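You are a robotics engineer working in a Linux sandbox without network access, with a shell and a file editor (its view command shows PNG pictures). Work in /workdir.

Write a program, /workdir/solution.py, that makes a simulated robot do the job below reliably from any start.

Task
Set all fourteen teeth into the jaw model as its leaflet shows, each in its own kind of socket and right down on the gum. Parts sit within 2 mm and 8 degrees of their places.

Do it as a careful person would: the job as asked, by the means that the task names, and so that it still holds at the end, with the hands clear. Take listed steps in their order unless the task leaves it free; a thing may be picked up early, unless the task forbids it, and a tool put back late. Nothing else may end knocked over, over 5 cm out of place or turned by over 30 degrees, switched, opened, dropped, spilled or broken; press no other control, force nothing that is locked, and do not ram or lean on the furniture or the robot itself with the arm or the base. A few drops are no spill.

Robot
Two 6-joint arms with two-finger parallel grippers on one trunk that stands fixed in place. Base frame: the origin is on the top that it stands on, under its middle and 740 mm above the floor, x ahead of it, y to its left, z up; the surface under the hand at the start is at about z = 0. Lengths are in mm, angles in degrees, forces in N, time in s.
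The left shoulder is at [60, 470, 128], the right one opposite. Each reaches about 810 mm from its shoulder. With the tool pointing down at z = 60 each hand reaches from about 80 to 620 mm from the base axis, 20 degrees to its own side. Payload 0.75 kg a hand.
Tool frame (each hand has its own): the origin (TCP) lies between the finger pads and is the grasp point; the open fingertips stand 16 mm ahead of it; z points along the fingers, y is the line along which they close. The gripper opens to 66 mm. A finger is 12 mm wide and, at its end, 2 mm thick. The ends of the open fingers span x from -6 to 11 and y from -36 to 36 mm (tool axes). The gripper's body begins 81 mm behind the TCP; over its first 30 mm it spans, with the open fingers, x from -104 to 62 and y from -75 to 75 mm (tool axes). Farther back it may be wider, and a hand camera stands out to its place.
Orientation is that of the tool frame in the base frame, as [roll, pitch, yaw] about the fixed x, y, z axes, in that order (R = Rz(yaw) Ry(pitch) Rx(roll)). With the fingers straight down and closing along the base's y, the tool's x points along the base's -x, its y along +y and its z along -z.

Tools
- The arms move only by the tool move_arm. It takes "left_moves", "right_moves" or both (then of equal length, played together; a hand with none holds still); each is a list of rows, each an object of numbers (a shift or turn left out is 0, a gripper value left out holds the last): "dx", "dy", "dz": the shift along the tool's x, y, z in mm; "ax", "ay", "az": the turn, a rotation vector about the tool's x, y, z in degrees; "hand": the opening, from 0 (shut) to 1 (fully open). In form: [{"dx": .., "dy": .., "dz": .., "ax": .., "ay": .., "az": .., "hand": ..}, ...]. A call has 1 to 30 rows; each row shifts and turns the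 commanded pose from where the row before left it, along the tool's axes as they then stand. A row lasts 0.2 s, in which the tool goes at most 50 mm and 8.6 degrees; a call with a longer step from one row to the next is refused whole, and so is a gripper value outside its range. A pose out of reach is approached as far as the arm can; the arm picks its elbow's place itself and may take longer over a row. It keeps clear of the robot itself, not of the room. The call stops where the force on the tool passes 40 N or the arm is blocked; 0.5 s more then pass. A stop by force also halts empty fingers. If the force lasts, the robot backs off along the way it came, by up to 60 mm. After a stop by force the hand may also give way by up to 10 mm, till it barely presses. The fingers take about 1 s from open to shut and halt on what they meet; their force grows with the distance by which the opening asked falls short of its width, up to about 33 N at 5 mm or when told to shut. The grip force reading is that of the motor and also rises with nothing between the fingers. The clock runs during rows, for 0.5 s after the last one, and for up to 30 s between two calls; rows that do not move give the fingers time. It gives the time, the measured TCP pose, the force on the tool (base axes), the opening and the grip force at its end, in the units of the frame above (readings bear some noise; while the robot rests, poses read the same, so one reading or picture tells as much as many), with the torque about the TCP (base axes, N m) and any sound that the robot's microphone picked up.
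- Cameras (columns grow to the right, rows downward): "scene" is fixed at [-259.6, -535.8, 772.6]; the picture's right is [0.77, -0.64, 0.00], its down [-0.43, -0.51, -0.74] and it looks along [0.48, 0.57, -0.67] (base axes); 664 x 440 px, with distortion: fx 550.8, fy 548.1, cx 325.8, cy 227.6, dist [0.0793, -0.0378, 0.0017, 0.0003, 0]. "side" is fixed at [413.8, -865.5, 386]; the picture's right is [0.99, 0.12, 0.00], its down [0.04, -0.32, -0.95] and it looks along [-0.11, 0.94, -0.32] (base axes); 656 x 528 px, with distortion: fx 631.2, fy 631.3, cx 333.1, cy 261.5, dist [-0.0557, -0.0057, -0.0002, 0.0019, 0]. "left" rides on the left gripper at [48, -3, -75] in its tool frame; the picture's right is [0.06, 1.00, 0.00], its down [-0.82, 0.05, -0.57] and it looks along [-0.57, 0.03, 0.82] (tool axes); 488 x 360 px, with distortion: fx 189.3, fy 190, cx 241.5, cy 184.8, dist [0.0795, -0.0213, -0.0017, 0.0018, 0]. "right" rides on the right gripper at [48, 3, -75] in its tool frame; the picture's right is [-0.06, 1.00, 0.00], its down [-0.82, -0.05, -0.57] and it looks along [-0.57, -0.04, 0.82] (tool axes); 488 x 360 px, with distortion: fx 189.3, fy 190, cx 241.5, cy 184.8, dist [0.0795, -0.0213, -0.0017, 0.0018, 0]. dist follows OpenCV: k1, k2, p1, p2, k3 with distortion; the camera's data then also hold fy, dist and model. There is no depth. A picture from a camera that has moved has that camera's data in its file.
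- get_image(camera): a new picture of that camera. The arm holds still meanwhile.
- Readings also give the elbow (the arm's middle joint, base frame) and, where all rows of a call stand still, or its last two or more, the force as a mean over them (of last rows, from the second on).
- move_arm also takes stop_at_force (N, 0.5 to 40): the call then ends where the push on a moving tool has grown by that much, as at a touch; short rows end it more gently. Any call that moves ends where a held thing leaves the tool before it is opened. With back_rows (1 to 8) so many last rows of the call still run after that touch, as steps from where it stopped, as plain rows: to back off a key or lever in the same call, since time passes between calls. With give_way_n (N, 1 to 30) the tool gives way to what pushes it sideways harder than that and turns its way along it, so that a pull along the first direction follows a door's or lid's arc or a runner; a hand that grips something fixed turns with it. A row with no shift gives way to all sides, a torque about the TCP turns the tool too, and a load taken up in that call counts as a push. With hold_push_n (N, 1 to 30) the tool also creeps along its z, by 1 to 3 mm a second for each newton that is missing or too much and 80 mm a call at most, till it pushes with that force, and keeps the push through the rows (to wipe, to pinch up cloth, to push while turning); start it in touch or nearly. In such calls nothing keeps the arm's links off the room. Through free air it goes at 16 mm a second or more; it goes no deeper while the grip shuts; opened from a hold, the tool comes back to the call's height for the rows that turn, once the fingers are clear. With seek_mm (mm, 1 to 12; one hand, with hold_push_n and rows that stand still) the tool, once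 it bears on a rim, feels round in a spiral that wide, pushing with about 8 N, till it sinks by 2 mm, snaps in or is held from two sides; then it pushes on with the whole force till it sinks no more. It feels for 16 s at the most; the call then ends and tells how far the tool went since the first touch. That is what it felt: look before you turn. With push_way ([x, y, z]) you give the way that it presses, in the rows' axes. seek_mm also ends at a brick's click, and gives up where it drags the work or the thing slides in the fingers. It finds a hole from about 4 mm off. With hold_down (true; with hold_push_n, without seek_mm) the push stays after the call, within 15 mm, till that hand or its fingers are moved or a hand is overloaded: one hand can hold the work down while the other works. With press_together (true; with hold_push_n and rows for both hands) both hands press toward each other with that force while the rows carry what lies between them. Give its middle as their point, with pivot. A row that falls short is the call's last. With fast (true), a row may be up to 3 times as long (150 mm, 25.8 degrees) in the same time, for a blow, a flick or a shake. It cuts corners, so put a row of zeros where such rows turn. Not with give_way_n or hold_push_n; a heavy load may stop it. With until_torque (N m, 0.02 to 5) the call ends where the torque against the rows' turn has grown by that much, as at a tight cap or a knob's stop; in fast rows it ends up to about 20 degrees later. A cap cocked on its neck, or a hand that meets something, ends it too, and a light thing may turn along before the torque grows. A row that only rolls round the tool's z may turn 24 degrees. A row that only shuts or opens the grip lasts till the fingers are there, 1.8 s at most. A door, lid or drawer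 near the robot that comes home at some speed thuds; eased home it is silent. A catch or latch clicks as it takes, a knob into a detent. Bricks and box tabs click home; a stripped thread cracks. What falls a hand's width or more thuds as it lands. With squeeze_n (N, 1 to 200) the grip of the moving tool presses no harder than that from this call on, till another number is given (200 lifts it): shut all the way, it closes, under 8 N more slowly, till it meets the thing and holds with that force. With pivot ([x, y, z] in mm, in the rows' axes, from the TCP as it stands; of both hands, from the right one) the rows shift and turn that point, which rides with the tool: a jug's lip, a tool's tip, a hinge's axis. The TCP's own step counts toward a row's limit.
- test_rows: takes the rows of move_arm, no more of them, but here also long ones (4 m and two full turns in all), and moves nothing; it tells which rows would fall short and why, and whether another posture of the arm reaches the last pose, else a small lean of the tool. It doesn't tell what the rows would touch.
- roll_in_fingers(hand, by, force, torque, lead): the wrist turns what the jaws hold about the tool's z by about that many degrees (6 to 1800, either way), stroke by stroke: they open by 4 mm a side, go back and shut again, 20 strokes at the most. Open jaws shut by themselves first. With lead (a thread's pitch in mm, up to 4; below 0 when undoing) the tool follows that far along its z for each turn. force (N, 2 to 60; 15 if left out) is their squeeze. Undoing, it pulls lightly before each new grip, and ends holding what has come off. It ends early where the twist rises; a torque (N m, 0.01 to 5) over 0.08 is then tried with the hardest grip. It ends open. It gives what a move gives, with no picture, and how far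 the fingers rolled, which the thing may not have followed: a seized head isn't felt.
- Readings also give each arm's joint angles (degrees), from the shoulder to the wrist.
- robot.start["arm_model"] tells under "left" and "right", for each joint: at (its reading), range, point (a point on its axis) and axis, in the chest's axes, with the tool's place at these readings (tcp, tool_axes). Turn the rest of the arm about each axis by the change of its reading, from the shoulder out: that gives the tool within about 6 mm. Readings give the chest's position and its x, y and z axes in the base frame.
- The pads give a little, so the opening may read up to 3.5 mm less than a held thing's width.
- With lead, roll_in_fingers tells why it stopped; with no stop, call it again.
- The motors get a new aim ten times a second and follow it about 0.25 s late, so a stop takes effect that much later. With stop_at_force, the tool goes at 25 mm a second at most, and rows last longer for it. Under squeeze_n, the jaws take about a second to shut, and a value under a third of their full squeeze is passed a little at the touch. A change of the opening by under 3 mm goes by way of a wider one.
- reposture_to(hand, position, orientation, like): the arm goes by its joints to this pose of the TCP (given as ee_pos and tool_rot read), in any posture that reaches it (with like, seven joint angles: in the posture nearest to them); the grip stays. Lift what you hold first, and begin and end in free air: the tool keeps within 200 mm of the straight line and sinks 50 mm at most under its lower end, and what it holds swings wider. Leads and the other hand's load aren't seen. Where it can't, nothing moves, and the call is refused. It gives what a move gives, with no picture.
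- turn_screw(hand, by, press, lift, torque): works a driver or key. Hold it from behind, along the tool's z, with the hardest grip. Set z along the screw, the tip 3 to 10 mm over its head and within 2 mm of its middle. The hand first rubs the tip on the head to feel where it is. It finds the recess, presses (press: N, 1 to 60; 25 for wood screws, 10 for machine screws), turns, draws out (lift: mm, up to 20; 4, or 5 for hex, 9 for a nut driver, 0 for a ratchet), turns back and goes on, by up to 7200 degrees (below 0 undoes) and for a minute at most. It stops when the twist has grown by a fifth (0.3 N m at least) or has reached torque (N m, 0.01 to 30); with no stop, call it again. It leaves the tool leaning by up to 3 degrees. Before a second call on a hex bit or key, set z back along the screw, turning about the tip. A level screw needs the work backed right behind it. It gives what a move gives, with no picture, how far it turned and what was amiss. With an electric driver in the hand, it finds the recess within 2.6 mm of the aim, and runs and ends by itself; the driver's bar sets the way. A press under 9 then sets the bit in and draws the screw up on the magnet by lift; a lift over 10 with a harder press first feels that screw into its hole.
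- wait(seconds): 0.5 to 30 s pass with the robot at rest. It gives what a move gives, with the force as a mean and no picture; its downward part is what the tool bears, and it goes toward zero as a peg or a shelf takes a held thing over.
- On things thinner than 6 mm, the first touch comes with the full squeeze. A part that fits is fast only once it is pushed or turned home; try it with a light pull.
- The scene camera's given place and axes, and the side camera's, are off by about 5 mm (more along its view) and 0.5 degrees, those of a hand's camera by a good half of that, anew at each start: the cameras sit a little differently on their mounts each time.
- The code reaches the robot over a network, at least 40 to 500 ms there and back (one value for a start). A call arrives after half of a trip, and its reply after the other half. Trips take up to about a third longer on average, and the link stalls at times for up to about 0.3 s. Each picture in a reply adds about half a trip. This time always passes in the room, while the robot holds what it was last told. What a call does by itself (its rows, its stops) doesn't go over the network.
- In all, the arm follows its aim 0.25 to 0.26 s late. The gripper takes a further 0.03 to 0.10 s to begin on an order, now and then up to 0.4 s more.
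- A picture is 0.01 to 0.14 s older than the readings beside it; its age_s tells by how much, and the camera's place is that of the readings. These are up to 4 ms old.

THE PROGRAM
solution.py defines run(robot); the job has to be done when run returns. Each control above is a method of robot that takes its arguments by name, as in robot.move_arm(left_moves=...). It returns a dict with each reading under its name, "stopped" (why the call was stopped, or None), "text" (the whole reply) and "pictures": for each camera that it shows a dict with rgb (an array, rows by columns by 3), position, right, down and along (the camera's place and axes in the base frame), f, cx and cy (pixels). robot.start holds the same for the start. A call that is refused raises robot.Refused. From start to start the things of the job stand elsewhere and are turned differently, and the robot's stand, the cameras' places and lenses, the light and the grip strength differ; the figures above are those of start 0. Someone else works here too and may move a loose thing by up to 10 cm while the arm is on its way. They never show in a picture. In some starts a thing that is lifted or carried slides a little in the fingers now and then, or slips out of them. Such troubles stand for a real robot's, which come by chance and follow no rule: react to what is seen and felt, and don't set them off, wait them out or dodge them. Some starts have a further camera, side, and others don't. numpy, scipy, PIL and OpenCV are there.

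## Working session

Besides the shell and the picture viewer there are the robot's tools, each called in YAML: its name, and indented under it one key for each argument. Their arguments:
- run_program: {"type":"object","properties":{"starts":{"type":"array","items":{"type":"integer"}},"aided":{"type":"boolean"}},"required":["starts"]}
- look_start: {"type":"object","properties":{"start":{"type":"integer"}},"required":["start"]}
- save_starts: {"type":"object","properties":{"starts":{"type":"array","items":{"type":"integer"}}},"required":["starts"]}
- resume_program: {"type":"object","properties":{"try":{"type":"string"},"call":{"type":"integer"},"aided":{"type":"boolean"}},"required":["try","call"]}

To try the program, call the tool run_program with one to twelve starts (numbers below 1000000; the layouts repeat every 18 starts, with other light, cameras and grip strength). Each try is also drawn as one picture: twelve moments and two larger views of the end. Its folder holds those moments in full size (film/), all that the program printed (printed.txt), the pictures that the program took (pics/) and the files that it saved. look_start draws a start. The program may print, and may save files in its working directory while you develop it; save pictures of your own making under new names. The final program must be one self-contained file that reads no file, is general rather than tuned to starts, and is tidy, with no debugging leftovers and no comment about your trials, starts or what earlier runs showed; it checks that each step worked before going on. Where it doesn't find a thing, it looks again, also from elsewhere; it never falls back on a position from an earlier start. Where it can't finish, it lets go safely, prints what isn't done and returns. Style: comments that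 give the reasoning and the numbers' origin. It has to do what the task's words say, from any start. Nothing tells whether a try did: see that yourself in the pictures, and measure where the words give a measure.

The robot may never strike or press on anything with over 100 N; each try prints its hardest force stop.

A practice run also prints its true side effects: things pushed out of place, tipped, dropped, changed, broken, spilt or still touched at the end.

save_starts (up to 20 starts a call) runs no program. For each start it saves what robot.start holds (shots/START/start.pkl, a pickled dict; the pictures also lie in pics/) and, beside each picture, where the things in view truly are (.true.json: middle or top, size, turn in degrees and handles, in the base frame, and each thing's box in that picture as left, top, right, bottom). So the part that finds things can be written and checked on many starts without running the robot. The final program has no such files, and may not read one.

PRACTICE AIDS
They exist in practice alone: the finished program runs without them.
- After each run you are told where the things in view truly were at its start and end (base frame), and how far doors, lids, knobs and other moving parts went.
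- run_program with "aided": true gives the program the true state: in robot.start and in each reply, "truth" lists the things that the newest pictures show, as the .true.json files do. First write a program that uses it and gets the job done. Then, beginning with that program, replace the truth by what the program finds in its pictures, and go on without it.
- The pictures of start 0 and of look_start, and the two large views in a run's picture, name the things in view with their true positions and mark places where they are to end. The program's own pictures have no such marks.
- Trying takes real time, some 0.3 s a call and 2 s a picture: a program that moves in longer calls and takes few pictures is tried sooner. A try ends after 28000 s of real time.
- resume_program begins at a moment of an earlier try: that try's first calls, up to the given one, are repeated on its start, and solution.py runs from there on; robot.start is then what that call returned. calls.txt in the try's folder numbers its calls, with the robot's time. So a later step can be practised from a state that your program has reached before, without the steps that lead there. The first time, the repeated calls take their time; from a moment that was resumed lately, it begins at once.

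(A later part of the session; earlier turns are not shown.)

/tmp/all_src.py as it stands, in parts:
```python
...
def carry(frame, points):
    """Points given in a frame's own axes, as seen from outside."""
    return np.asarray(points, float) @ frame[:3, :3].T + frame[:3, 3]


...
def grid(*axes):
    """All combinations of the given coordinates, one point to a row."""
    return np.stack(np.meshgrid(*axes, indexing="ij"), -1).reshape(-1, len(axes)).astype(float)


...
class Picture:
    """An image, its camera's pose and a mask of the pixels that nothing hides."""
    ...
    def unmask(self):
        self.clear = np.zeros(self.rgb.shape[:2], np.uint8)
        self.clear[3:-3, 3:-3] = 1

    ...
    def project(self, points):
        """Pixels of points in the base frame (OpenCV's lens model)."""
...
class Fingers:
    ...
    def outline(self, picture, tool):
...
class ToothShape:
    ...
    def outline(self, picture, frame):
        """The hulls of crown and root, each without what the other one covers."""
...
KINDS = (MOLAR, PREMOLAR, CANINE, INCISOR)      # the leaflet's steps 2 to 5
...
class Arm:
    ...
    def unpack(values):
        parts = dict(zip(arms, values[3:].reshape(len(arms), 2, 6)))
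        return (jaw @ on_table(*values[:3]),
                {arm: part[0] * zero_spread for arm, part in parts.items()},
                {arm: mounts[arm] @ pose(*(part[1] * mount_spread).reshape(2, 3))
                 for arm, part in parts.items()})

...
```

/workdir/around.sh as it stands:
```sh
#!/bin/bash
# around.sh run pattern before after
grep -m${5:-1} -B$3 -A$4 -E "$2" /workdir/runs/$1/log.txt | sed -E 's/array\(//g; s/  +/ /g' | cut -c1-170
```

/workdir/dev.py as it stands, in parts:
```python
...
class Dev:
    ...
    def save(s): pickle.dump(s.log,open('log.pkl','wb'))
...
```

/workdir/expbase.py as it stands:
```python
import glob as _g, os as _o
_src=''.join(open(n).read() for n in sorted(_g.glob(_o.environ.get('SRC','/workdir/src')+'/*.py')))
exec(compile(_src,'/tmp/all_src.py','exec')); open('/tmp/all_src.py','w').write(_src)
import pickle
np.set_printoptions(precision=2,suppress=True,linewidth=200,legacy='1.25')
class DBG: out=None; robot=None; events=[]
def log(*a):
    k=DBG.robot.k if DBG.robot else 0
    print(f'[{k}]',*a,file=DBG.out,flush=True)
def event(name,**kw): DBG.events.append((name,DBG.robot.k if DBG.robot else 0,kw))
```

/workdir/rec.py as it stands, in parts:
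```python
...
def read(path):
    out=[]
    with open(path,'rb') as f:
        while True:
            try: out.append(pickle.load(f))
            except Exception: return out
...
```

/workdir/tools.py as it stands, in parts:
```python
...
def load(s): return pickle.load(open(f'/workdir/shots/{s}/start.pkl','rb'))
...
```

run_program:
  starts: [1,7,10,2]
  aided: true

```text
start 1: the program ran to its end; ended at 1100 s after 509 calls; force stops 0; side effects: none; picture: runs/015_start1/film.png
truly, at the start (base frame, mm): jaw model base middle [298.0, 34.0, 19.0], turned -91.0 degrees; incisor tooth middle [176.0, -162.0, 23.0], turned 24.0 degrees; incisor tooth middle [123.0, -13.0, 23.0], turned -75.0 degrees; canine tooth middle [444.0, -38.0, 25.0], turned -20.0 degrees; premolar tooth middle [430.0, 21.0, 21.0], turned 148.0 degrees; premolar tooth middle [162.0, 87.0, 21.0], turned -146.0 degrees; molar tooth middle [431.0, 84.0, 21.0], turned 111.0 degrees; molar tooth middle [454.0, 169.0, 21.0], turned 126.0 degrees; incisor tooth middle [473.0, -169.0, 23.0], turned -31.0 degrees; incisor tooth middle [182.0, 264.0, 7.0], turned 165.0 degrees; canine tooth middle [443.0, -87.0, 25.0], turned 94.0 degrees; premolar tooth middle [142.0, -57.0, 21.0], turned 50.0 degrees; premolar tooth middle [455.0, 267.0, 21.0], turned 35.0 degrees; molar tooth middle [381.0, -310.0, 21.0], turned -121.0 degrees; molar tooth middle [117.0, 291.0, 21.0], turned -177.0 degrees; tooth rack middle [310.0, -190.0, 11.0], turned -90.0 degrees
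truly, at the end (base frame, mm): jaw model base middle [298.0, 34.0, 19.0], turned -91.0 degrees; incisor tooth middle [235.0, 44.0, 42.0], turned 79.0 degrees; incisor tooth middle [240.0, 10.0, 42.0], turned 118.0 degrees; canine tooth middle [252.0, -6.0, 44.0], turned -47.0 degrees; premolar tooth middle [291.0, 97.0, 40.0], turned -159.0 degrees; premolar tooth middle [271.0, 88.0, 40.0], turned 30.0 degrees; molar tooth middle [348.0, 108.0, 40.0], turned 1.0 degrees; molar tooth middle [344.0, -43.0, 40.0], turned 176.0 degrees; incisor tooth middle [234.0, 26.0, 42.0], turned -80.0 degrees; incisor tooth middle [241.0, 60.0, 42.0], turned 59.0 degrees; canine tooth middle [254.0, 75.0, 44.0], turned -137.0 degrees; premolar tooth middle [287.0, -29.0, 40.0], turned -23.0 degrees; premolar tooth middle [268.0, -19.0, 40.0], turned -33.0 degrees; molar tooth middle [313.0, -38.0, 40.0], turned 166.0 degrees; molar tooth middle [317.0, 105.0, 40.0], turned 11.0 degrees; cooling fan middle [245.0, -405.0, 30.0], turned 0.0 degrees
calls 509 cpu 60 misses 0 troubles 4
Trying again: the molar is not where it was seen.
Trying again: the molar at [453. 165.  24.] is gone.
Trying again: the incisor at [141.  57.  26.] is gone.
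All fourteen teeth are set.

start 7: the program ran to its end; ended at 913 s after 458 calls; force stops 1, the hardest at 40 N; side effects: none; picture: runs/015_start7/film.png
truly, at the start (base frame, mm): jaw model base middle [303.0, 110.0, 19.0], turned -90.0 degrees; incisor tooth middle [478.0, 27.0, 23.0], turned -78.0 degrees; incisor tooth middle [136.0, -74.0, 23.0], turned -161.0 degrees; canine tooth middle [107.0, -17.0, 25.0], turned -46.0 degrees; premolar tooth middle [89.0, 227.0, 21.0], turned -51.0 degrees; premolar tooth middle [286.0, 407.0, 21.0], turned -123.0 degrees; molar tooth middle [415.0, 247.0, 21.0], turned 137.0 degrees; molar tooth middle [141.0, 205.0, 21.0], turned 62.0 degrees; incisor tooth middle [464.0, -124.0, 23.0], turned -114.0 degrees; incisor tooth middle [448.0, 173.0, 23.0], turned 49.0 degrees; canine tooth middle [445.0, -67.0, 25.0], turned 63.0 degrees; premolar tooth middle [256.0, -241.0, 21.0], turned -117.0 degrees; premolar tooth middle [462.0, 105.0, 21.0], turned -133.0 degrees; molar tooth middle [467.0, -22.0, 21.0], turned 108.0 degrees; molar tooth middle [148.0, 58.0, 21.0], turned -53.0 degrees; tooth rack middle [310.0, -90.0, 11.0], turned -90.0 degrees
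truly, at the end (base frame, mm): jaw model base middle [303.0, 110.0, 19.0], turned -90.0 degrees; incisor tooth middle [240.0, 119.0, 42.0], turned 82.0 degrees; incisor tooth middle [246.0, 136.0, 42.0], turned 60.0 degrees; canine tooth middle [258.0, 151.0, 44.0], turned -134.0 degrees; premolar tooth middle [275.0, 164.0, 40.0], turned -147.0 degrees; premolar tooth middle [275.0, 56.0, 40.0], turned 148.0 degrees; molar tooth middle [320.0, 38.0, 40.0], turned 167.0 degrees; molar tooth middle [352.0, 35.0, 40.0], turned -3.0 degrees; incisor tooth middle [240.0, 101.0, 42.0], turned -78.0 degrees; incisor tooth middle [246.0, 85.0, 42.0], turned 120.0 degrees; canine tooth middle [258.0, 69.0, 44.0], turned 136.0 degrees; premolar tooth middle [294.0, 47.0, 40.0], turned -21.0 degrees; premolar tooth middle [294.0, 174.0, 40.0], turned -159.0 degrees; molar tooth middle [320.0, 182.0, 40.0], turned -168.0 degrees; molar tooth middle [351.0, 186.0, 40.0], turned 3.0 degrees; lamp bar middle [225.0, -435.0, 5.0], turned -88.0 degrees
calls 458 cpu 62 misses 3 troubles 4
Trying again: the molar does not go into its socket.
Trying again: the left arm stopped: stopped in row 4 (left hand): the held thing left the tool; the commanded 
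Trying again: the left arm stopped: stopped in row 1 (left hand): the force on the tool passed its limit at 40
All fourteen teeth are set.

start 10: the program ran to its end; ended at 1151 s after 606 calls; force stops 0; side effects: none; picture: runs/015_start10/film.png
truly, at the start (base frame, mm): jaw model base middle [305.0, 17.0, 19.0], turned -96.0 degrees; incisor tooth middle [460.0, -40.0, 7.0], turned 99.0 degrees; incisor tooth middle [166.0, -247.0, 23.0], turned -73.0 degrees; canine tooth middle [268.0, -285.0, 25.0], turned -8.0 degrees; premolar tooth middle [282.0, 339.0, 21.0], turned -34.0 degrees; premolar tooth middle [442.0, 345.0, 21.0], turned 71.0 degrees; molar tooth middle [452.0, 218.0, 21.0], turned 113.0 degrees; molar tooth middle [336.0, 341.0, 21.0], turned 44.0 degrees; incisor tooth middle [164.0, 107.0, 23.0], turned -124.0 degrees; incisor tooth middle [447.0, 268.0, 23.0], turned 74.0 degrees; canine tooth middle [123.0, -22.0, 25.0], turned 47.0 degrees; premolar tooth middle [102.0, -200.0, 21.0], turned 44.0 degrees; premolar tooth middle [467.0, 148.0, 21.0], turned 41.0 degrees; molar tooth middle [451.0, -94.0, 13.0], turned -159.0 degrees; molar tooth middle [463.0, 41.0, 21.0], turned 12.0 degrees; tooth rack middle [310.0, 210.0, 11.0], turned -90.0 degrees
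truly, at the end (base frame, mm): jaw model base middle [305.0, 16.0, 19.0], turned -96.0 degrees; incisor tooth middle [246.0, -3.0, 42.0], turned -67.0 degrees; incisor tooth middle [241.0, 14.0, 42.0], turned 95.0 degrees; canine tooth middle [256.0, -20.0, 44.0], turned 130.0 degrees; premolar tooth middle [282.0, 73.0, 40.0], turned 26.0 degrees; premolar tooth middle [272.0, -34.0, 40.0], turned 141.0 degrees; molar tooth middle [361.0, 87.0, 40.0], turned -3.0 degrees; molar tooth middle [329.0, 86.0, 40.0], turned 7.0 degrees; incisor tooth middle [243.0, 31.0, 42.0], turned -105.0 degrees; incisor tooth middle [251.0, 48.0, 42.0], turned 54.0 degrees; canine tooth middle [265.0, 61.0, 44.0], turned -141.0 degrees; premolar tooth middle [290.0, -46.0, 40.0], turned 152.0 degrees; premolar tooth middle [302.0, 81.0, 40.0], turned 16.0 degrees; molar tooth middle [315.0, -56.0, 40.0], turned 162.0 degrees; molar tooth middle [345.0, -64.0, 40.0], turned -9.0 degrees; cooling fan middle [245.0, -405.0, 30.0], turned 0.0 degrees
calls 606 cpu 81 misses 6 troubles 5
Trying again: the molar is not where it was seen.
Trying again: the molar at [113.  57.  23.] is gone.
Trying again: the premolar does not go into its socket.
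Trying again: the premolar does not go into its socket.
All fourteen teeth are set.

start 2: the program ran to its end; ended at 897 s after 441 calls; force stops 0; side effects: none; picture: runs/015_start2/film.png
truly, at the start (base frame, mm): jaw model base middle [303.0, 10.0, 19.0], turned -90.0 degrees; incisor tooth middle [439.0, -115.0, 23.0], turned 33.0 degrees; incisor tooth middle [221.0, -211.0, 8.0], turned -69.0 degrees; canine tooth middle [158.0, 102.0, 25.0], turned 160.0 degrees; premolar tooth middle [462.0, 133.0, 21.0], turned 38.0 degrees; premolar tooth middle [360.0, 345.0, 21.0], turned -101.0 degrees; molar tooth middle [250.0, 329.0, 21.0], turned 125.0 degrees; molar tooth middle [414.0, 330.0, 21.0], turned -140.0 degrees; incisor tooth middle [377.0, -126.0, 23.0], turned 0.0 degrees; incisor tooth middle [264.0, 140.0, 23.0], turned -3.0 degrees; canine tooth middle [185.0, -90.0, 25.0], turned 175.0 degrees; premolar tooth middle [86.0, -132.0, 21.0], turned -112.0 degrees; premolar tooth middle [319.0, 304.0, 21.0], turned 96.0 degrees; molar tooth middle [438.0, 52.0, 21.0], turned 141.0 degrees; molar tooth middle [196.0, -151.0, 21.0], turned 19.0 degrees; driver module middle [355.0, -405.0, 21.0], turned 0.0 degrees
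truly, at the end (base frame, mm): jaw model base middle [303.0, 10.0, 19.0], turned -90.0 degrees; incisor tooth middle [246.0, 36.0, 42.0], turned 61.0 degrees; incisor tooth middle [240.0, 1.0, 42.0], turned 102.0 degrees; canine tooth middle [258.0, 51.0, 44.0], turned 43.0 degrees; premolar tooth middle [294.0, -53.0, 40.0], turned -21.0 degrees; premolar tooth middle [275.0, 64.0, 40.0], turned 31.0 degrees; molar tooth middle [320.0, 81.0, 40.0], turned -167.0 degrees; molar tooth middle [351.0, 86.0, 40.0], turned 3.0 degrees; incisor tooth middle [246.0, -15.0, 42.0], turned -59.0 degrees; incisor tooth middle [240.0, 19.0, 42.0], turned -100.0 degrees; canine tooth middle [258.0, -30.0, 44.0], turned -45.0 degrees; premolar tooth middle [275.0, -44.0, 40.0], turned -33.0 degrees; premolar tooth middle [294.0, 74.0, 40.0], turned 22.0 degrees; molar tooth middle [320.0, -62.0, 40.0], turned 168.0 degrees; molar tooth middle [351.0, -66.0, 40.0], turned 176.0 degrees; cooling fan middle [245.0, -405.0, 30.0], turned 0.0 degrees
calls 441 cpu 57 misses 0 troubles 1
All fourteen teeth are set.
```

```bash
cd /workdir; cp -r src src_015; ./around.sh 015_start7 "does not go" 32 45
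```

```text
[65] scan left [270. 375. 20.] True 67 19
[67] scan left [540. 405. 20.] True 48 14
[69] scan left [420. 165. 20.] True 34 14
[71] scan left [ 60. 135. 20.] True 20 7
[73] scan left [ 30. 405. 20.] True 13 5
[73] survey 20 leaflet [524. 90.] 2.0 14 [('m', 421, 249, 0.96), ('m', 475, -18, 0.96), ('m', 157, 54, 0.93), ('m', 144, 202, 0.92), ('p', 291, 406, 0.94), ('p', 96, 225,
[73] == molar [420.58 248.71 26.88] t 131.3
[75] examine left [420.58 248.71 26.88] ([415.72, 247.9 , 24.55]), 0.8, 'tilt', 2) others 1
[77] examine left [420.58 248.71 26.88] ([419.06, 245.46, 25.49]), 0.87, 'tilt', 1) others 2
[77] best [418.83 245.19 25.01] tilt 2 0.82 0.11
[77] plan 0 1.5 left lean 2
[81] hover 0.9 [2.54 2.67 2.67] [-1.28 0.36 0.12]
[83] grip [ 0.98 -1.37 1.46] 27.6 29.4
[85] inhand 0.74 [-0.57 -1.67 -0.99 -3.18 -0.17 0.44] alt 0.75 [-0.54 -1.69 -0.94 -3.22 -0.24 0.38]
[85] deliver 0 0.3 10 [71.61 15.11 37. ]
[87] inhand 0.84 [ 0.58 -1.7 1.22 -3.56 -0.5 0.49]
[87] jaw 0.92 154 [-0.28 -0.4 1.23 -0.25 -0.46 -0.06] [0.07 0.06 0.26]
[89] inhand 0.81 [ 0.7 -1.31 1.54 -2.83 -0.69 0.8 ] alt 0.81 [ 0.71 -1.31 1.5 -2.82 -0.79 0.72]
[89] jaw 0.89 127 [ 0.35 -0.17 -0.18 0.2 -0.14 -0.3 ] [0.08 0.05 0.16]
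[90] rehearse [-0.7 0.84 4.68 0.28 0.06 -0.18]
[91] push [ 0.8 -0.86 -0.64 -0.19 -0.28 -0.07] [-0.7 2.8 12. ]
[91] MISS
[93] inhand 0.81 [ 0.39 -0.8 1.41 -1.6 -0.14 1.25] alt 0.82 [-0.6 -1.06 1.48 -2.04 2.21 2.02]
[93] jaw 0.91 127 [ 0.34 0.17 -0.38 -0.01 0.08 0.04] [0.07 0.05 0.17]
[94] rehearse [-1.24 -0.29 3.55 0.04 -0.13 0. ]
[95] push [-1.45 -1.17 -0.49 -0.15 -0.16 -0.03] [-1.9 5. 10.5]
[95] MISS
[97] inhand 0.82 [ 0.35 -0.77 1.46 -1.64 -0.02 1.24] alt 0.84 [ 5.1 0.32 2.36 0.51 -11.07 1.98]
[97] jaw 0.9 124 [-0.11 0.02 -0.13 0.07 -0. -0.02] [0.08 0.05 0.16]
[98] rehearse [ 0.54 0.27 5.61 0.01 0.08 -0.05]
[99] push [ 1.56 -1.03 -0.38 -0.17 -0.25 -0.14] [-0.5 -0.1 13.1]
[99] MISS
[100] PRINT Trying again: the molar does not go into its socket.
[103] inhand 0.79 [-0.47 -0.69 0.37 -1.62 0.95 0.61] alt 0.78 [-0.51 -0.64 0.36 -1.5 1.11 0.76]
[103] deliver 0 0.5 10 [71.61 15.11 37. ]
[105] inhand 0.88 [ 0.39 -1.57 0.55 -3.07 -0.24 0.02]
[105] jaw 0.9 140 [ 0.06 -0.21 1.51 0.27 -0.11 -0.09] [0.11 0.06 0.37]
[107] inhand 0.87 [ 0.41 -1.68 0.44 -3.6 -0.66 -0.36]
[107] jaw 0.82 78 [-0.09 -0.32 -0.73 -0.34 0.05 0.49] [0.09 0.1 0.22]
[108] rehearse [-1.33 -0.15 3.73 -0.02 -0.1 0.25]
[109] push [-1.41 0.89 -6.64 -0.21 -0.35 -0.15] [ 0.3 -1. 3.5]
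[110] home [ -1.34 0.79 -18.23 -0.33 -0.51 -0.21] [-0.7 1.1 9.6]
[113] jaw 0.87 118 [ 0.13 -0.13 -0.2 -0.18 -0.21 -0.08] [0.1 0.06 0.23]
[113] confirm 10 -3.1594459031216005
[113] == molar [475.44 -17.98 24.11] t 227.0
[116] examine right [475.44 -17.98 24.11] ([476.98, -17.97, 24.51]), 0.97, 'tilt', 1) others 3
[116] plan 0 8.3 left lean 29
[122] hover 0.93 [ 0.5 -1.1 1.15] [ 0.18 -0.05 -0.42]
[124] grip [ 0.43 -0.01 1.74] 27.3 29.4
[126] inhand 0.87 [-0.2 0.31 0.84 -0.08 0.35 0.57]
[126] deliver 0 3.4 11 [-71.61 15.11 37. ]
[129] inhand 0.84 [-0.09 0.15 0.24 0.36 0.49 1.06]
[129] jaw 0.93 144 [ 0.47 -0.3 0.54 -0.17 0.29 0.1 ] [0.13 0.07 0.25]
[131] inhand 0.85 [ 0.02 -0.03 0.22 0.03 0.36 0.38]
[131] jaw 0.87 121 [-0.1 0.31 -0.06 0.26 0.17 0.09] [0.12 0.05 0.15]
[132] rehearse [ 0.52 -0.52 4.82 -0.01 -0.04 0.15]
[133] push [-0.24 0.12 -5.49 -0.3 -0.06 -0.4 ] [0.2 0.4 2.8]
[134] push2 [ -0.05 0.12 -12.41 -0.93 -0.23 -0.72] [ 0.4 -0.3 2.7]
[135] home [ -0.5 0.26 -18.38 -0.64 -0.28 -0.33] [-1.7 -0.9 6.4]
[138] jaw 0.92 207 [-0.09 0.01 0.29 -0.16 0.32 -0.14] [0.1 0.05 0.19]
[138] confirm 11 -3.9560715004436524
[138] == molar [143.88 201.56 21.79] t 283.3
[141] examine left [143.88 201.56 21.79] ([146.02, 203.28, 23.43]), 0.92, 'tilt', 1) others 2
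[141] plan 0 0.1 left lean 1
[146] hover 0.93 [2.44 0.71 2.3 ] [-0.05 0.09 -2.09]
[148] grip [0.61 0.72 1.06] 27.3 29.4
[150] inhand 0.85 [ 0.15 0.18 0.18 -0.26 0.12 0.25]
[150] deliver 0 0.1 12 [75.85 46.69 37. ]
[152] inhand 0.89 [-0.34 0.17 -0.11 0.37 0.18 0.16]
[152] jaw 0.93 104 [-0.21 0. 0.89 -0.08 0.3 -0.05] [0.15 0.07 0.36]
[154] inhand 0.84 [ 0.14 0.21 -0.01 0.47 -1. 0.22] alt 0.86 [ 0.66 0.07 0.01 0.16 -2.3 0.7 ]
[154] jaw 0.93 59 [ 0.68 -0.32 0.04 0.13 -0.19 -0.03] [0.12 0.08 0.31]
[156] rehearse [ 0.02 0.05 4.23 -0.09 0.3 0.16]
[157] push [ 1.17 0.27 -5.24 0.12 0.19 0.09] [ 1.2 -1.1 2.6]
[158] push2 [ 1.19 0.96 -12.85 0.59 0.51 0.04] [-5.3 8.1 -0.9]
[159] home [ 1.21 0.96 -17.72 0.58 0.57 -0.19] [-2.8 4.4 4.2]
[162] jaw 0.91 87 [-0.18 -0.04 0.78 -0.12 0.33 0.13] [0.26 0.07 0.33]
[162] confirm 12 -3.1599623370741945
```

```bash
cd /workdir; ./around.sh 015_start10 "premolar does not go" 28 40; grep -E "scan|survey|inspect" runs/015_start10/log.txt | cut -c1-220
```

```text
[287] push [ 1.06 -0.11 -7.67 0.13 0.33 -0.1 ] [-1.8 -4. 1.9]
[288] home [ 0.88 -0.51 -17.18 0.03 0.54 -0.11] [ 1.2 2.1 11.1]
[291] jaw 0.91 122 [-0.07 0.14 0.61 -0.04 0.31 0.14] [0.44 0.09 0.4 ]
[291] confirm 8 -0.8757536743696548
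[291] == premolar [464.86 149.25 25.31] t 536.7
[295] examine left [464.86 149.25 25.31] ([466.87, 147.83, 25.5 ]), 0.95, 'tilt', 2) others 1
[295] plan 0 5.0 left lean 17
[299] hover 0.95 [-2.75 1.58 1.88] [ 0.28 -0.3 -1.91]
[301] grip [-1.26 1.08 0.16] 21.6 23.4
[303] inhand 0.77 [-0.76 0.08 -0.44 0.24 1.37 0.29] alt 0.86 [-5.28 0.56 1.63 0.87 11.1 -1.19]
[303] deliver 0 4.6 9 [-63.68 -10.51 37. ]
[305] inhand 0.85 [ 0.39 0.01 -0.46 0.32 -0.3 -1.12]
[305] jaw 0.95 94 [ 1.53 -0.65 1.73 0.3 -0.56 -0.03] [0.34 0.08 0.5 ]
[307] inhand 0.85 [ 0.41 0.09 0.75 0.13 -0.18 -0.9 ]
[307] jaw 0.9 99 [ 0.07 0.47 -0.46 -0.11 -0.1 0.21] [0.31 0.06 0.35]
[308] rehearse [-0.95 0.81 1.3 0.16 0.3 -0.12]
[309] push [-0.74 -1.19 -0.04 0.18 0. -0.22] [-3.4 2.8 13.9]
[309] MISS
[311] inhand 0.82 [ 0.41 0.12 0.52 0.34 -0.24 -1.5 ] alt 0.87 [-8.4 -0.81 0.38 -1.02 17.32 -0.17]
[311] jaw 0.92 101 [-0.45 0.06 -0.44 -0.15 -0.01 0.01] [0.31 0.06 0.34]
[313] rehearse [-2.48 0.51 3.46 0.19 0.01 0.1 ]
[314] push [-2.13 -0.3 -1.11 0.11 -0.2 -0.34] [-2.5 4.2 11.1]
[314] MISS
[316] inhand 0.85 [ 0.39 0.21 0.77 0.48 -0.31 -1.57]
[316] jaw 0.91 94 [-0.03 -0.08 -0.32 0.01 -0.05 -0. ] [0.31 0.06 0.35]
[317] rehearse [ 0.13 -0.38 5.22 -0.25 0.35 0.07]
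[318] push [ 0.13 -0.02 0.25 0.33 -0.31 -0.57] [-4.9 7.9 12.1]
[318] MISS
[319] PRINT Trying again: the premolar does not go into its socket.
[322] inhand 0.83 [ 0.13 0.07 -0.44 0.39 -0.35 -0.34] alt 0.85 [ 3.42 0. -0.42 0.34 -6.64 0.99]
[322] deliver 0 5.3 9 [-63.68 -10.51 37. ]
[324] inhand 0.82 [ 0.46 0.19 0.72 0.21 -0.37 -0.24] alt 0.89 [ 6.32 0.18 -0.24 0.29 -12.3 1.4 ]
[324] jaw 0.94 190 [ 0.13 0.31 -0.15 0.1 -0.03 0.02] [0.24 0.13 0.67]
[326] inhand 0.91 [ 0.44 0.35 0.94 0.43 -0.11 -1.5 ]
[326] jaw 0.93 160 [-0.52 0.08 0.1 -0.05 -0.01 -0.09] [0.18 0.12 0.42]
[328] rehearse [-1.19 0.2 4.46 -0.27 0.18 -0.11]
[329] push [-1.2 0.62 1.18 0.36 -0.57 0.45] [-3. 4.9 12.3]
[329] MISS
[331] inhand 0.91 [ 0.42 0.14 0.88 0.04 -0.01 -0.83]
[331] jaw 0.94 159 [ 0.2 -0.09 0.02 0.03 -0.03 -0.03] [0.2 0.13 0.42]
[332] rehearse [-1.55 -0.27 4.71 -0.1 0.05 0.14]
[333] push [-2.91 0.7 0.47 0.62 -0.81 0.44] [ 0.3 2.8 14.5]
[333] MISS
[335] inhand 0.82 [ 0.38 0.42 1.58 0.38 -0.06 -1.85] alt 0.94 [ 6.36 -0.17 0.69 -0.58 -12.47 1.63]
[335] jaw 0.95 158 [ 0.01 0.41 -0.36 -0.03 -0.04 -0.02] [0.2 0.12 0.42]
[338] rehearse [ 1. -0.85 5.3 0.01 -0.17 0.01]
[339] push [-1.34 0.82 1.87 0.5 -0.53 0.53] [-0.9 3.2 13.1]
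[339] MISS
[340] PRINT Trying again: the premolar does not go into its socket.
[343] inhand 0.84 [-0.08 0.59 1.55 0.93 -0.43 -1.82] alt 0.85 [ 2.56 0.55 1.13 0.99 -5.66 -0.86]
[343] deliver -1 2.5 None [455. 45. 0.]
[345] inhand 0.86 [ 0.2 -0.14 -0.13 -0.16 -0.33 1.34]
[347] put down [-0.31 -1.69 2.93 -0.27 -0.03 -0.39] [-1.5 0.7 8.6]
[349] == premolar [454.68 43.43 28.93] t 646.2
[352] examine left [454.68 43.43 28.93] ([445.27, 43.81, 11.01]), 0.88, 'tilt', 78) others 2
[354] examine left [454.68 43.43 28.93] ([445.72, 44.45, 9.82]), 0.9, 'tilt', 79) others 2
[354] best [445.61 44.47 10.11] tilt 79 0.88 0.23
[354] plan 2 14.1 left lean 4
[358] hover 0.82 [0.22 0.03 3.16] [ 0.41 -3.1 1.6 ]
[360] grip [ 0.74 -1.72 2.12] 21.9 23.4
[362] inhand 0.73 [ 2.68 -0.69 -0.32 -1.91 -3.78 0.04] alt 0.75 [ 0.87 -0.6 2.17 -1.54 7.63 -0.46]
[362] deliver 2 14.4 None [87.48 73. 10.09]
[364] inhand 0.71 [-2.19 -0.19 -0.09 -0.06 5.01 0.2 ] alt 0.79 [-5.27 -0.23 2.78 -0.2 18.43 0.31]
[366] put down [-1.46 1.61 -0.1 -0.37 0.06 0.04] [ 0.9 -2. 11.9]
[368] == premolar [110.8 61.59 11.53] t 690.4
[371] examine left [110.8 61.59 11.53] ([107.03, 61.27, 7.41]), 0.84, 'tilt', 82) others 1
[373] examine left [110.8 61.59 11.53] ([105.39, 62.5 , 9.12]), 0.8, 'tilt', 78) others 2
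[373] best [106.64 62.08 8.41] tilt 90 0.84 0.15
[373] plan 2 14.7 right lean 15
[34]  scan right [ 270. -225.   20.] True 283 63
[36]  scan right [ 150. -345.   20.] True 220 51
[38]  scan right [ 510. -345.   20.] True 169 33
[40]  scan right [120. -75.  20.] True 136 28
[42]  scan right [ 450. -105.   20.] True 108 30
[44]  scan right [ 390. -405.   20.] True 78 29
[46]  scan right [ 150. -435.   20.] True 49 15
[48]  scan right [ 390. -135.   20.] True 34 9
[50]  scan right [ 180. -105.   20.] True 25 9
[52]  scan right [ 570. -255.   20.] True 16 5
[55]  scan left [270. 225.  20.] True 252 73
[57]  scan left [150. 345.  20.] True 179 42
[59]  scan left [390. 375.  20.] True 137 26
[61]  scan left [120.  75.  20.] True 111 32
[63]  scan left [420. 105.  20.] True 79 23
[65]  scan left [540. 405.  20.] True 56 15
[67]  scan left [270. 375.  20.] True 41 13
[69]  scan left [ 60. 405.  20.] True 28 5
[71]  scan left [330.  15.  20.] True 23 7
[73]  scan left [390. 195.  20.] True 16 5
[73] survey 20 leaflet [512.  84.] 2.0 14 [('m', 462, 43, 0.97), ('m', 450, 218, 0.95), ('m', 332, 338, 0.94), ('m', 446, -90, 0.85), ('p', 99, -202, 0.97), ('p', 465, 149, 0.96), ('p', 276, 339, 0.98), ('p', 438, 343, 0
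[601]  inspect right {0: [], 1: [], 2: [0.4], 3: [], 4: [0.2], 5: [-0.1], 6: [0.0], 7: [0.1], 8: [], 9: [-0.2], 10: [], 11: [-0.4], 12: [-0.4], 13: []}
[603]  inspect right {0: [], 1: [], 2: [0.4], 3: [], 4: [0.2], 5: [-0.1], 6: [0.0], 7: [0.1], 8: [0.9], 9: [-0.2], 10: [-0.2], 11: [-0.4], 12: [-0.4], 13: [0.4]}
[605]  inspect right {0: [0.1], 1: [0.0], 2: [0.4], 3: [-0.1], 4: [0.2], 5: [-0.1], 6: [0.0], 7: [0.1], 8: [0.9], 9: [-0.2], 10: [-0.2], 11: [-0.4], 12: [-0.4], 13: [0.4]}
```

```bash
cd /workdir; cat show.py; cat t14.py | head -60; ./around.sh 015_start7 "held thing left" 14 60
```

```text
import sys,rec,tools,cv2,numpy as np,glob
run=glob.glob(f'/workdir/runs/{sys.argv[1]}')[0]; R=rec.read(run+'/rec.pkl'); ims=[]
crop=None; z=1
for a in sys.argv[2:]:
    if a=='c': crop=(slice(130,330),slice(150,340)); z=2.5; continue
    k=int(a); r=rec.unpack(R[k][2]); im=list(r['pictures'].values())[0]['rgb']
    if crop: im=cv2.resize(im[crop],None,fx=z,fy=z,interpolation=cv2.INTER_CUBIC)
    im=im.copy(); cv2.putText(im,a,(5,15),0,.5,(255,255,0),1); ims.append(im)
tools.save('show',tools.grid(ims,3 if len(ims)>4 else 2 if len(ims)==4 else len(ims)))
from expbase import *
import glob,rec,collections,tools
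def seat_fit(picture,jaw,number,filled,heights=(0,4,8,12,16)):
    kind,socket=JAW.sockets[number]; seat=jaw@socket@pose((0,0,-JAW.DEPTH)); eye=picture.camera[:3,3]
    p=copy.copy(picture); p.clear=picture.clear.copy()
    for n in filled:
        o=jaw@JAW.sockets[n][1]@pose((0,0,-JAW.DEPTH))
        if n!=number and np.linalg.norm(o[:3,3]-eye)<np.linalg.norm(seat[:3,3]-eye)+3: p.hide(carry(o,JAW.sockets[n][0].solid[:-8]),1)
    fs=[Fit(p,kind.in_gum(),seat@pose((0,0,h)),(.4,.4,2,.6,.6,1),(3,2,2),seat@pose((0,0,h+25))) for h in heights]
    return [(round(float(f.share),2),round(float(offset(seat,f.pose)[2]),1),round(f.count),round(float(f.doubt[2]),2)) for f in fs]
D=collections.defaultdict(list); ims=[]
for f in sorted(glob.glob('runs/014*/events.pkl')):
    R=rec.read(f.replace('events','rec'))
    for n,k,e in pickle.load(open(f,'rb')):
        if n in('after','inspect'):
            p=Picture(list(rec.unpack(R[k][2])['pictures'].values())[0],e['picture']); Fingers(e['opening']).hide_in(p,e['tool'])
            q=copy.copy(p); q.clear=p.clear.copy(); room=Room(e['jaw']); room.filled=e['filled']; room.hide_seated(q)
            j=Fit(q,JAW,e['jaw'],(3,3,2,.6,.6,1),(10,8,6,4,3,2,2),pivot=shifted(e['jaw'],(0,0,37)))
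            if n=='inspect' and len(e['filled'])>10: ims.append(p.rgb.astype(np.uint8))
            for m in ([e['number']] if n=='after' else range(14)):
                r=seat_fit(p,j.pose,m,e['filled']); b=max(r,key=lambda x:x[0]*(x[2]>8))
                D[n,JAW.sockets[m][0].name,m in e['filled']].append((j.share,j.count,*r[0],*b))
for k,v in sorted(D.items()):
    v=np.array(v); print(k,len(v),'jaw',np.percentile(v[:,0],[0,50]),np.percentile(v[:,1],[0,50])); v=v[v[:,4]>(15 if k[2] else 0)]
    print('    n',len(v),'share0',np.percentile(v[:,2],[0,10,50,100]),'h0',np.percentile(v[:,3],[0,10,50,90,100]),'doubt',np.median(v[:,5]),'best share',np.percentile(v[:,6],[50,100]),'best h',np.percentile(v[:,7],[0,50,90,100]))
tools.save('show',tools.grid(ims[:6],3))
[208] == premolar [290.76 406.11 24.66] t 414.4
[212] examine left [290.76 406.11 24.66] ([292.16, 406.42, 25.32]), 0.94, 'tilt', 1) others 1
[212] plan 0 0.1 left lean 1
[216] hover 0.94 [-2.29 1.72 2. ] [-0.49 0.66 1.46]
[218] grip [-0.72 -0.6 0.35] 21.7 23.4
[220] inhand 0.83 [ 0.27 0.16 -0.14 -0.32 0.13 -0.39] alt 0.83 [ 0.26 0.17 -0.08 -0.28 0.04 -0.41]
[220] deliver 0 0.2 6 [ 53.83 -29.99 37. ]
[222] inhand 0.8 [ 0.06 0.18 -0.17 0.39 -0.16 -0.27] alt 0.8 [ 0.06 0.2 -0.13 0.45 -0.23 -0.27]
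[222] jaw 0.93 190 [ 0.31 -0.73 0.19 0.15 0.07 -0.3 ] [0.06 0.05 0.28]
[224] inhand 0.78 [-0.29 -0.21 0.36 -0.24 0.03 -1.53] alt 0.78 [-0.3 -0.24 0.44 -0.28 -0.07 -1.6 ]
[224] jaw 0.9 136 [ 0.6 0.09 -0.03 0.07 0.14 -0.02] [0.05 0.06 0.24]
[226] rehearse [ 0.33 0.15 5.94 0.09 -0.01 0. ]
[227] push [ 0.48 0.49 -6.8 0.19 0.37 0.14] [-1.1 1.9 1.7]
[228] home [ 1.08 0.31 -16.77 0.23 0.34 0.08] [-0.3 -2.5 11.8]
[230] PRINT Trying again: the left arm stopped: stopped in row 4 (left hand): the held thing left the tool; the commanded pose is now the measured one.
[234] jaw 0.87 184 [-0.24 0.04 0.39 0.38 0.04 0.3 ] [0.13 0.13 0.22]
[234] inspect left {6: []}
[236] jaw 0.92 221 [ 0.06 -0.75 -0.01 0.37 -0.28 -0.11] [0.08 0.25 0.17]
[236] inspect left {6: []}
[238] jaw 0.88 233 [ 0.16 0.88 0.3 0.24 0.16 -0.27] [0.2 0.07 0.19]
[238] inspect left {6: [0.6]}
[238] == premolar [ 95.74 224.94 25.6 ] t 472.5
[240] examine left [ 95.74 224.94 25.6 ] ([ 93.03, 222.88, 24.13]), 0.88, 'tilt', 1) others 1
[242] examine left [ 95.74 224.94 25.6 ] ([ 94.08, 225.77, 25.32]), 0.94, 'tilt', 1) others 1
[242] plan 0 0.1 left lean 1
[246] hover 0.95 [ 2.02 -1.37 1.78] [-0.23 0.28 2.73]
[248] grip [ 1.17 0.42 -1.6 ] 21.3 23.4
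[250] inhand 0.85 [-0.57 0.05 0.02 0.66 0.47 -0.14]
[250] deliver 0 1.0 7 [-53.83 -29.99 37. ]
[252] inhand 0.89 [ 0. 0.06 0.21 0.06 0.33 -0.99]
[252] jaw 0.88 99 [-0.66 0.37 0.36 -0.16 0.18 0.2 ] [0.13 0.07 0.35]
[254] inhand 0.89 [ 0.14 0.32 -0.26 0.78 -0.76 -1.03]
[254] jaw 0.86 87 [ 0.4 -0.13 -0.07 -0.18 -0.14 0.11] [0.12 0.06 0.22]
[255] rehearse [-0.98 0.56 4.04 0.13 0.03 -0.29]
[256] push [-0.52 0.44 -8.17 0.85 0.02 -0.02] [-2.4 2.2 2. ]
[257] home [ -0.6 0.01 -16.92 0.95 0.05 0.11] [-3.3 3.5 12.5]
[260] jaw 0.88 152 [-0.11 0.01 -0.17 0. 0.3 -0.27] [0.14 0.05 0.25]
[260] confirm 7 -1.868578384566682
[260] == premolar [471.05 107.68 24.56] t 513.9
[263] examine left [471.05 107.68 24.56] ([470.7 , 105.15, 24.89]), 0.94, 'tilt', 1) others 2
[263] plan 0 4.0 left lean 16
[267] hover 0.97 [1.08 3.31 3.41] [ 0.05 -0.08 0.82]
[269] grip [-0.77 -1.2 0.81] 21.7 23.4
[271] inhand 0.82 [-0.03 0.28 0.1 0.85 0.8 -0.07] alt 0.82 [ 0.03 0.3 -0.09 0.84 1.26 0.1 ]
[271] deliver 0 3.1 9 [-63.68 -10.51 37. ]
[273] inhand 0.88 [ 0.42 -0.02 -0.65 -0.98 0.71 0.94]
[273] jaw 0.87 83 [-0.22 -0.92 1.79 0.45 -0.22 -0.17] [0.13 0.07 0.38]
[275] inhand 0.93 [ 0.36 0.13 -0.47 -0.43 0.74 1. ]
[275] jaw 0.86 77 [ 0.09 1.25 -0.54 0.16 -0.04 -0.18] [0.09 0.08 0.29]
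[276] rehearse [ 1.18 0.44 5.7 -0.07 -0.21 0.04]
[277] push [ 1.64 0.6 -7.4 0.52 0.23 -0.08] [ 0.3 -0.4 2.6]
[278] home [ 1.7 0.05 -17.93 0.42 0.34 0.04] [-1.2 -0.4 9. ]
[281] jaw 0.88 75 [-0.24 -0.07 0.36 0.66 -0.37 0.17] [0.12 0.08 0.4 ]
[281] confirm 9 -1.3613384376805087
[281] == canine [454.5 -64.99 25.2 ] t 551.1
[285] examine right [454.5 -64.99 25.2 ] ([453.8 , -63.23, 24.5 ]), 0.97, 'tilt', 1) others 2
[285] plan 0 5.0 right lean 14
[289] hover 0.98 [ 0.58 -1.63 2.65] [ 0.28 -0.38 -1.35]
[291] grip [ 0.59 0.23 -0.24] 18.9 20.8
[293] inhand 0.94 [ 0.27 -0.06 -0.3 -0.08 0.92 -0.43]
[293] deliver 0 3.7 4 [ 40.72 -46.86 37. ]
[295] inhand 0.91 [ 0.03 0. 0.14 0.01 -0.33 0.45]
[295] jaw 0.94 132 [ 0.14 -2.15 0.94 -0.1 -0.38 0.63] [0.29 0.07 0.39]
[297] inhand 0.78 [ 0.33 0.17 0.1 0.25 -0.76 0.62] alt 0.79 [ 0.65 0.17 0.6 0.24 -2.44 1.01]
[297] jaw 0.92 71 [-0.98 0.12 0.11 0.01 -0.19 -0.16] [0.68 0.12 0.43]
[299] rehearse [ 0.3 0.84 2.63 0.26 -0.08 -0.21]
[300] push [ 1.86 0.3 -3.68 -0.01 0.25 -0.05] [-0.3 -0.5 1.9]
[301] push2 [ 1.64 0.15 -8.36 0.25 0.15 0.18] [2. 3. 1.6]
[302] home [ 1.89 0.2 -16.81 0.32 0.27 0.4 ] [-0.4 -1.3 7.6]
[305] jaw 0.93 120 [ 0.74 -0.09 0.74 -0.22 -0.4 -0.08] [0.5 0.09 0.43]
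[305] confirm 4 -0.5038379396337191
[305] == canine [112.05 -18.22 23.98] t 594.5
[308] examine right [112.05 -18.22 23.98] ([113.1 , -15.73, 24.05]), 0.93, 'tilt', 1) others 1
[308] plan 0 3.8 left lean 15
[313] hover 0.97 [ 5.09 -3.85 2.85] [-0.41 -0.17 -0.6 ]
```

```bash
cd /workdir; ./around.sh 015_start7 "passed its limit" 14 22; python - <<'EOF'
import rec
R=rec.read('runs/015_start7/rec.pkl')
for k in (227,228,229,230,231):
    n,kw,r=R[k]; print(k,n,[ {a:round(b,1) for a,b in m.items()} for m in kw.get('left_moves',[])][:2], r.get('left_width'), r.get('left_gripper_force'), r.get('left_ee_pos'), r.get('left_force'), r.get('stopped'), r.get('time_s'))
for k,(n,kw,r) in enumerate(R):
    if isinstance(r,dict) and r.get('stopped') and 'force' in r['stopped']:
        for j in range(k-4,k+3):
            n,kw,r=R[j]; print(j,n,[ {a:round(b,1) for a,b in m.items()} for m in kw.get('left_moves',[])][:3], r.get('left_width'), r.get('left_ee_pos'), r.get('left_tool_rot'),r.get('left_force'), r.get('stopped'),r.get('left_joint angles'))
EOF
```

```text
[308] plan 0 3.8 left lean 15
[313] hover 0.97 [ 5.09 -3.85 2.85] [-0.41 -0.17 -0.6 ]
[315] grip [ 0.62 0.34 -0.78] 18.9 20.8
[317] inhand 0.79 [-0.22 0.08 -1.18 0.83 0.72 -0.09] alt 0.81 [-2.51 0.11 -0.68 0.71 5.32 -1.03]
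[317] deliver 0 3.2 5 [-40.72 -46.86 37. ]
[319] inhand 0.8 [ 0.56 -0.26 1.11 -0.68 -0.69 1.38] alt 0.83 [ 2.18 -0.69 0.11 -1.38 -4.98 2.18]
[319] jaw 0.93 95 [-1.74 -1.05 0.19 0.01 -0.36 -0.03] [0.45 0.09 0.49]
[321] inhand 0.81 [ 0.55 -0.24 0.86 -0.6 -0.85 1.82] alt 0.85 [ 2.09 -0.61 -0.18 -1.2 -4.98 2.41]
[321] jaw 0.88 86 [ 0.58 0.64 0.3 -0.15 -0.15 -0.01] [0.28 0.07 0.32]
[323] rehearse [-1.37 -0.12 4.82 -0.17 0.16 0.03]
[324] push [ 0.04 -0.63 -4.53 0.29 -0.05 -0.68] [ 0. -1.3 5.2]
[325] push2 [ -0.1 -0.73 -10.37 0.74 -0.16 -0.77] [ 1.4 -1.8 5. ]
[326] home [ -0.06 -0.67 -15.22 0.7 -0.19 -1.09] [-2.5 0.7 16.5]
[327] home2 [ 0.03 -0.69 -15.15 0.61 -0.3 -1.12] [-5.5 8.8 22. ]
[328] PRINT Trying again: the left arm stopped: stopped in row 1 (left hand): the force on the tool passed its limit at 40 N (the readings are from after the stop); the c
[332] jaw 0.92 163 [ 0. -0.02 0.28 0.25 0.01 -0.29] [0.14 0.25 0.24]
[332] inspect left {5: [-0.1]}
[332] == incisor [ 471.97 -120.68 24.95] t 649.6
[335] examine right [ 471.97 -120.68 24.95] ([ 472.96, -120.77, 24.95]), 0.96, 'tilt', 0) others 1
[335] plan 0 3.8 right lean 15
[339] hover 0.97 [-0.31 -1.8 2.66] [-0.34 -0.09 0.52]
[341] grip [-0.54 1.29 -0.39] 15.4 17.0
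[343] inhand 0.75 [-0.55 -0.08 -1.11 -0.32 0.04 -0.28] alt 0.77 [-0.8 -0.09 -0.49 -0.33 0.9 -0.14]
[343] deliver 0 2.3 0 [ 8.84 -65.02 37. ]
[345] inhand 0.67 [ 0.12 0.09 -0.14 0.1 -0.57 -2.07] alt 0.67 [ 0.24 0.04 0.13 0.05 -0.61 -2.04]
[345] jaw 0.91 122 [ 2.09 0.68 -0.12 0.36 -0.55 0.54] [0.13 0.09 0.45]
[347] inhand 0.82 [ 0.15 -0.15 0.56 -0.16 -0.09 -0.65] alt 0.82 [ 0.21 -0.26 0.82 -0.35 0. -0.3 ]
[347] jaw 0.87 95 [-1.92 -1.65 0.31 0.11 -0.25 0.09] [0.12 0.09 0.32]
[349] rehearse [-1.67 -0.04 1.53 0.05 0.33 0.12]
[350] push [-0.32 -0.36 -7.14 0.16 0.25 -0.16] [ -3.1 -11.5 -0.8]
[351] home [ -0.47 -0.78 -17.35 0.13 0.26 -0.19] [-0.9 -3.3 5.6]
[354] jaw 0.89 121 [ 0.75 0.04 -0.32 0.45 -0.47 0.04] [0.13 0.09 0.35]
[354] confirm 0 -0.6313478799055936
[354] == incisor [142.3 -76.06 24.47] t 697.3
[357] examine right [142.3 -76.06 24.47] ([144.04, -75.05, 24.39]), 0.84, 'tilt', 1) others 1
[359] examine right [142.3 -76.06 24.47] ([145.92, -74.07, 23.18]), 0.9, 'tilt', 1) others 1
[359] plan 0 1.3 left lean 1
227 move_arm [{'dx': -2.7, 'dy': -1.2, 'dz': -13.7, 'ax': 0.6, 'ay': -1.4, 'az': -0.3}, {'dx': -0.7, 'dy': 0.8, 'dz': -10.3, 'ax': -0.5, 'ay': -0.3, 'az': -0.5}] 21.7 27.9 [281.8, 55.9, 64.4] [-1.1, 1.9, 1.7] None 453.7
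228 move_arm [{'dx': 0.5, 'dy': 0.3, 'dz': 2.3, 'ax': 0.1, 'ay': -0.0, 'az': -0.1}, {'dx': 0.1, 'dy': -0.3, 'dz': 2.5, 'ax': 0.0, 'ay': 0.0, 'az': 0.0}] 21.7 28.3 [282.0, 55.4, 54.4] [-0.3, -2.5, 11.8] None 455.9
229 move_arm [{'hand': 0.5}] 33.6 11.3 [281.9, 56.2, 50.8] [-2.2, 3.4, 3.0] None 457.8
230 move_arm [{'dx': -3.7, 'dy': -0.6, 'dz': -12.6, 'ax': 1.0, 'ay': -1.2, 'az': -0.1}, {'dx': -0.5, 'dy': 1.4, 'dz': -13.4, 'ax': -0.1, 'ay': -0.0, 'az': -0.2}] 31.8 0.1 [283.4, 55.6, 68.1] [0.2, -0.5, 2.4] stopped in row 4 (left hand): the held thing left the tool; the commanded pose is now the measured one 459.4
231 move_arm [{'dx': -1.9, 'dy': -0.2, 'dz': -8.7, 'ax': 1.4, 'ay': -1.0, 'az': -0.5}, {'dx': -0.4, 'dy': 0.9, 'dz': -9.1, 'ax': -0.0, 'ay': -0.0, 'az': -0.1}] 31.8 0.0 [281.5, 56.2, 96.1] [0.1, -0.9, -4.3] None 461.1
324 move_arm [{'dx': 1.9, 'dy': 4.2, 'dz': -11.1, 'ax': -1.5, 'ay': -0.4, 'az': -0.8}, {'dx': 4.5, 'dy': 0.0, 'dz': -10.4, 'ax': -0.0, 'ay': 0.7, 'az': -1.3}, {'dx': -2.3, 'dy': -4.3, 'dz': 10.9, 'ax': 1.5, 'ay': 0.3, 'az': 0.8}] 18.9 [262.8, 144.7, 68.2] [177.7, -21.0, 43.5] [0.0, -1.3, 5.2] None [68.5, 15.0, 0.0, 104.5, -22.0, 68.0, -58.8]
325 move_arm [{'dx': -0.6, 'dy': 0.0, 'dz': 1.6, 'ax': 0.1, 'ay': 0.0, 'az': 0.1}, {'dx': -0.6, 'dy': 0.0, 'dz': 1.6, 'ax': 0.1, 'ay': 0.0, 'az': 0.1}, {'dx': -0.6, 'dy': 0.0, 'dz': 1.6, 'ax': 0.1, 'ay': 0.0, 'az': 0.1}] 18.9 [262.9, 144.3, 62.3] [178.2, -21.1, 43.2] [1.4, -1.8, 5.0] None [68.5, 15.8, 0.0, 104.5, -22.1, 67.6, -58.8]
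326 move_arm [{'dx': 2.3, 'dy': 1.1, 'dz': -1.4, 'ax': -0.5, 'ay': 0.0, 'az': 0.1}, {'dx': -0.6, 'dy': -0.0, 'dz': 1.6, 'ax': -0.0, 'ay': -0.0, 'az': 0.0}, {'dx': -0.6, 'dy': -0.0, 'dz': 1.6, 'ax': -0.0, 'ay': -0.0, 'az': 0.0}] 18.9 [262.8, 144.3, 57.4] [178.2, -21.1, 42.8] [-2.5, 0.7, 16.5] None [68.5, 16.3, 0.0, 105.0, -22.2, 66.6, -58.7]
327 move_arm [{'dx': -0.6, 'dy': 0.0, 'dz': 1.6, 'ax': 0.1, 'ay': 0.0, 'az': 0.1}, {'dx': -0.6, 'dy': 0.0, 'dz': 1.6, 'ax': 0.1, 'ay': 0.0, 'az': 0.1}, {'dx': -0.6, 'dy': 0.0, 'dz': 1.6, 'ax': 0.1, 'ay': 0.0, 'az': 0.1}] 18.9 [262.8, 144.3, 57.5] [178.1, -21.2, 42.8] [-5.5, 8.8, 22.0] None [68.6, 16.3, 0.0, 105.0, -22.4, 66.6, -58.6]
328 move_arm [{'hand': 0.4}] 28.7 [261.0, 145.9, 57.3] [178.3, -21.2, 43.2] [-1.1, 1.4, 1.1] stopped in row 1 (left hand): the force on the tool passed its limit at 40 N (the readings are from after the stop); the commanded pose is now the measured one [68.7, 16.1, 0.0, 105.3, -22.2, 66.9, -58.2]
329 move_arm [{'dx': 4.4, 'dy': 4.2, 'dz': -8.8, 'ax': -0.7, 'ay': -0.6, 'az': -0.3}, {'dx': 5.1, 'dy': 0.1, 'dz': -12.4, 'ax': 0.0, 'ay': 0.1, 'az': -0.2}, {'dx': 5.1, 'dy': 0.1, 'dz': -12.4, 'ax': 0.0, 'ay': 0.1, 'az': -0.2}] 29.0 [262.7, 146.7, 113.4] [178.3, -21.4, 43.9] [1.3, -0.3, -4.0] None [68.4, 11.6, 0.0, 100.0, -21.1, 76.1, -61.5]
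330 move_arm [{'hand': 1.0}] 65.8 [262.6, 146.6, 114.4] [178.3, -21.3, 43.9] [0.1, -0.2, -3.0] None [68.4, 11.5, 0.0, 100.0, -21.0, 76.3, -61.6]
```

```bash
cd /workdir; python - <<'EOF'
import pickle,rec,tools
from expbase import *
ims=[]
for run,ks in (('015_start10',(303,305,311,324,335,343)),('015_start7',(85,87,103))):
    R=rec.read(f'runs/{run}/rec.pkl'); ev=pickle.load(open(f'runs/{run}/events.pkl','rb'))
    for n,k,e in ev:
        if n=='inhand' and k in ks:
            p=Picture(list(rec.unpack(R[k][2])['pictures'].values())[0],e['camera']); kind=[q for q in KINDS if q.name==e['kind']][0]; p.unmask()
            z=4; im=cv2.resize(p.rgb.astype(np.uint8)[110:230,185:305],None,fx=z,fy=z,interpolation=cv2.INTER_CUBIC)
            for h,c in ((e['held'],(255,0,0)),):
                pts,_,_=kind.outline(p,e['tool']@h)
                for q in p.project(carry(e['tool']@h,pts)): cv2.circle(im,tuple(((q-[185,110]+.5)*z).astype(int)),1,c,-1)
            cv2.putText(im,str(k),(5,15),0,.5,(255,255,0),1); ims.append(im)
tools.save('show',tools.grid(ims,3))
EOF
```

```text
(no output)
```

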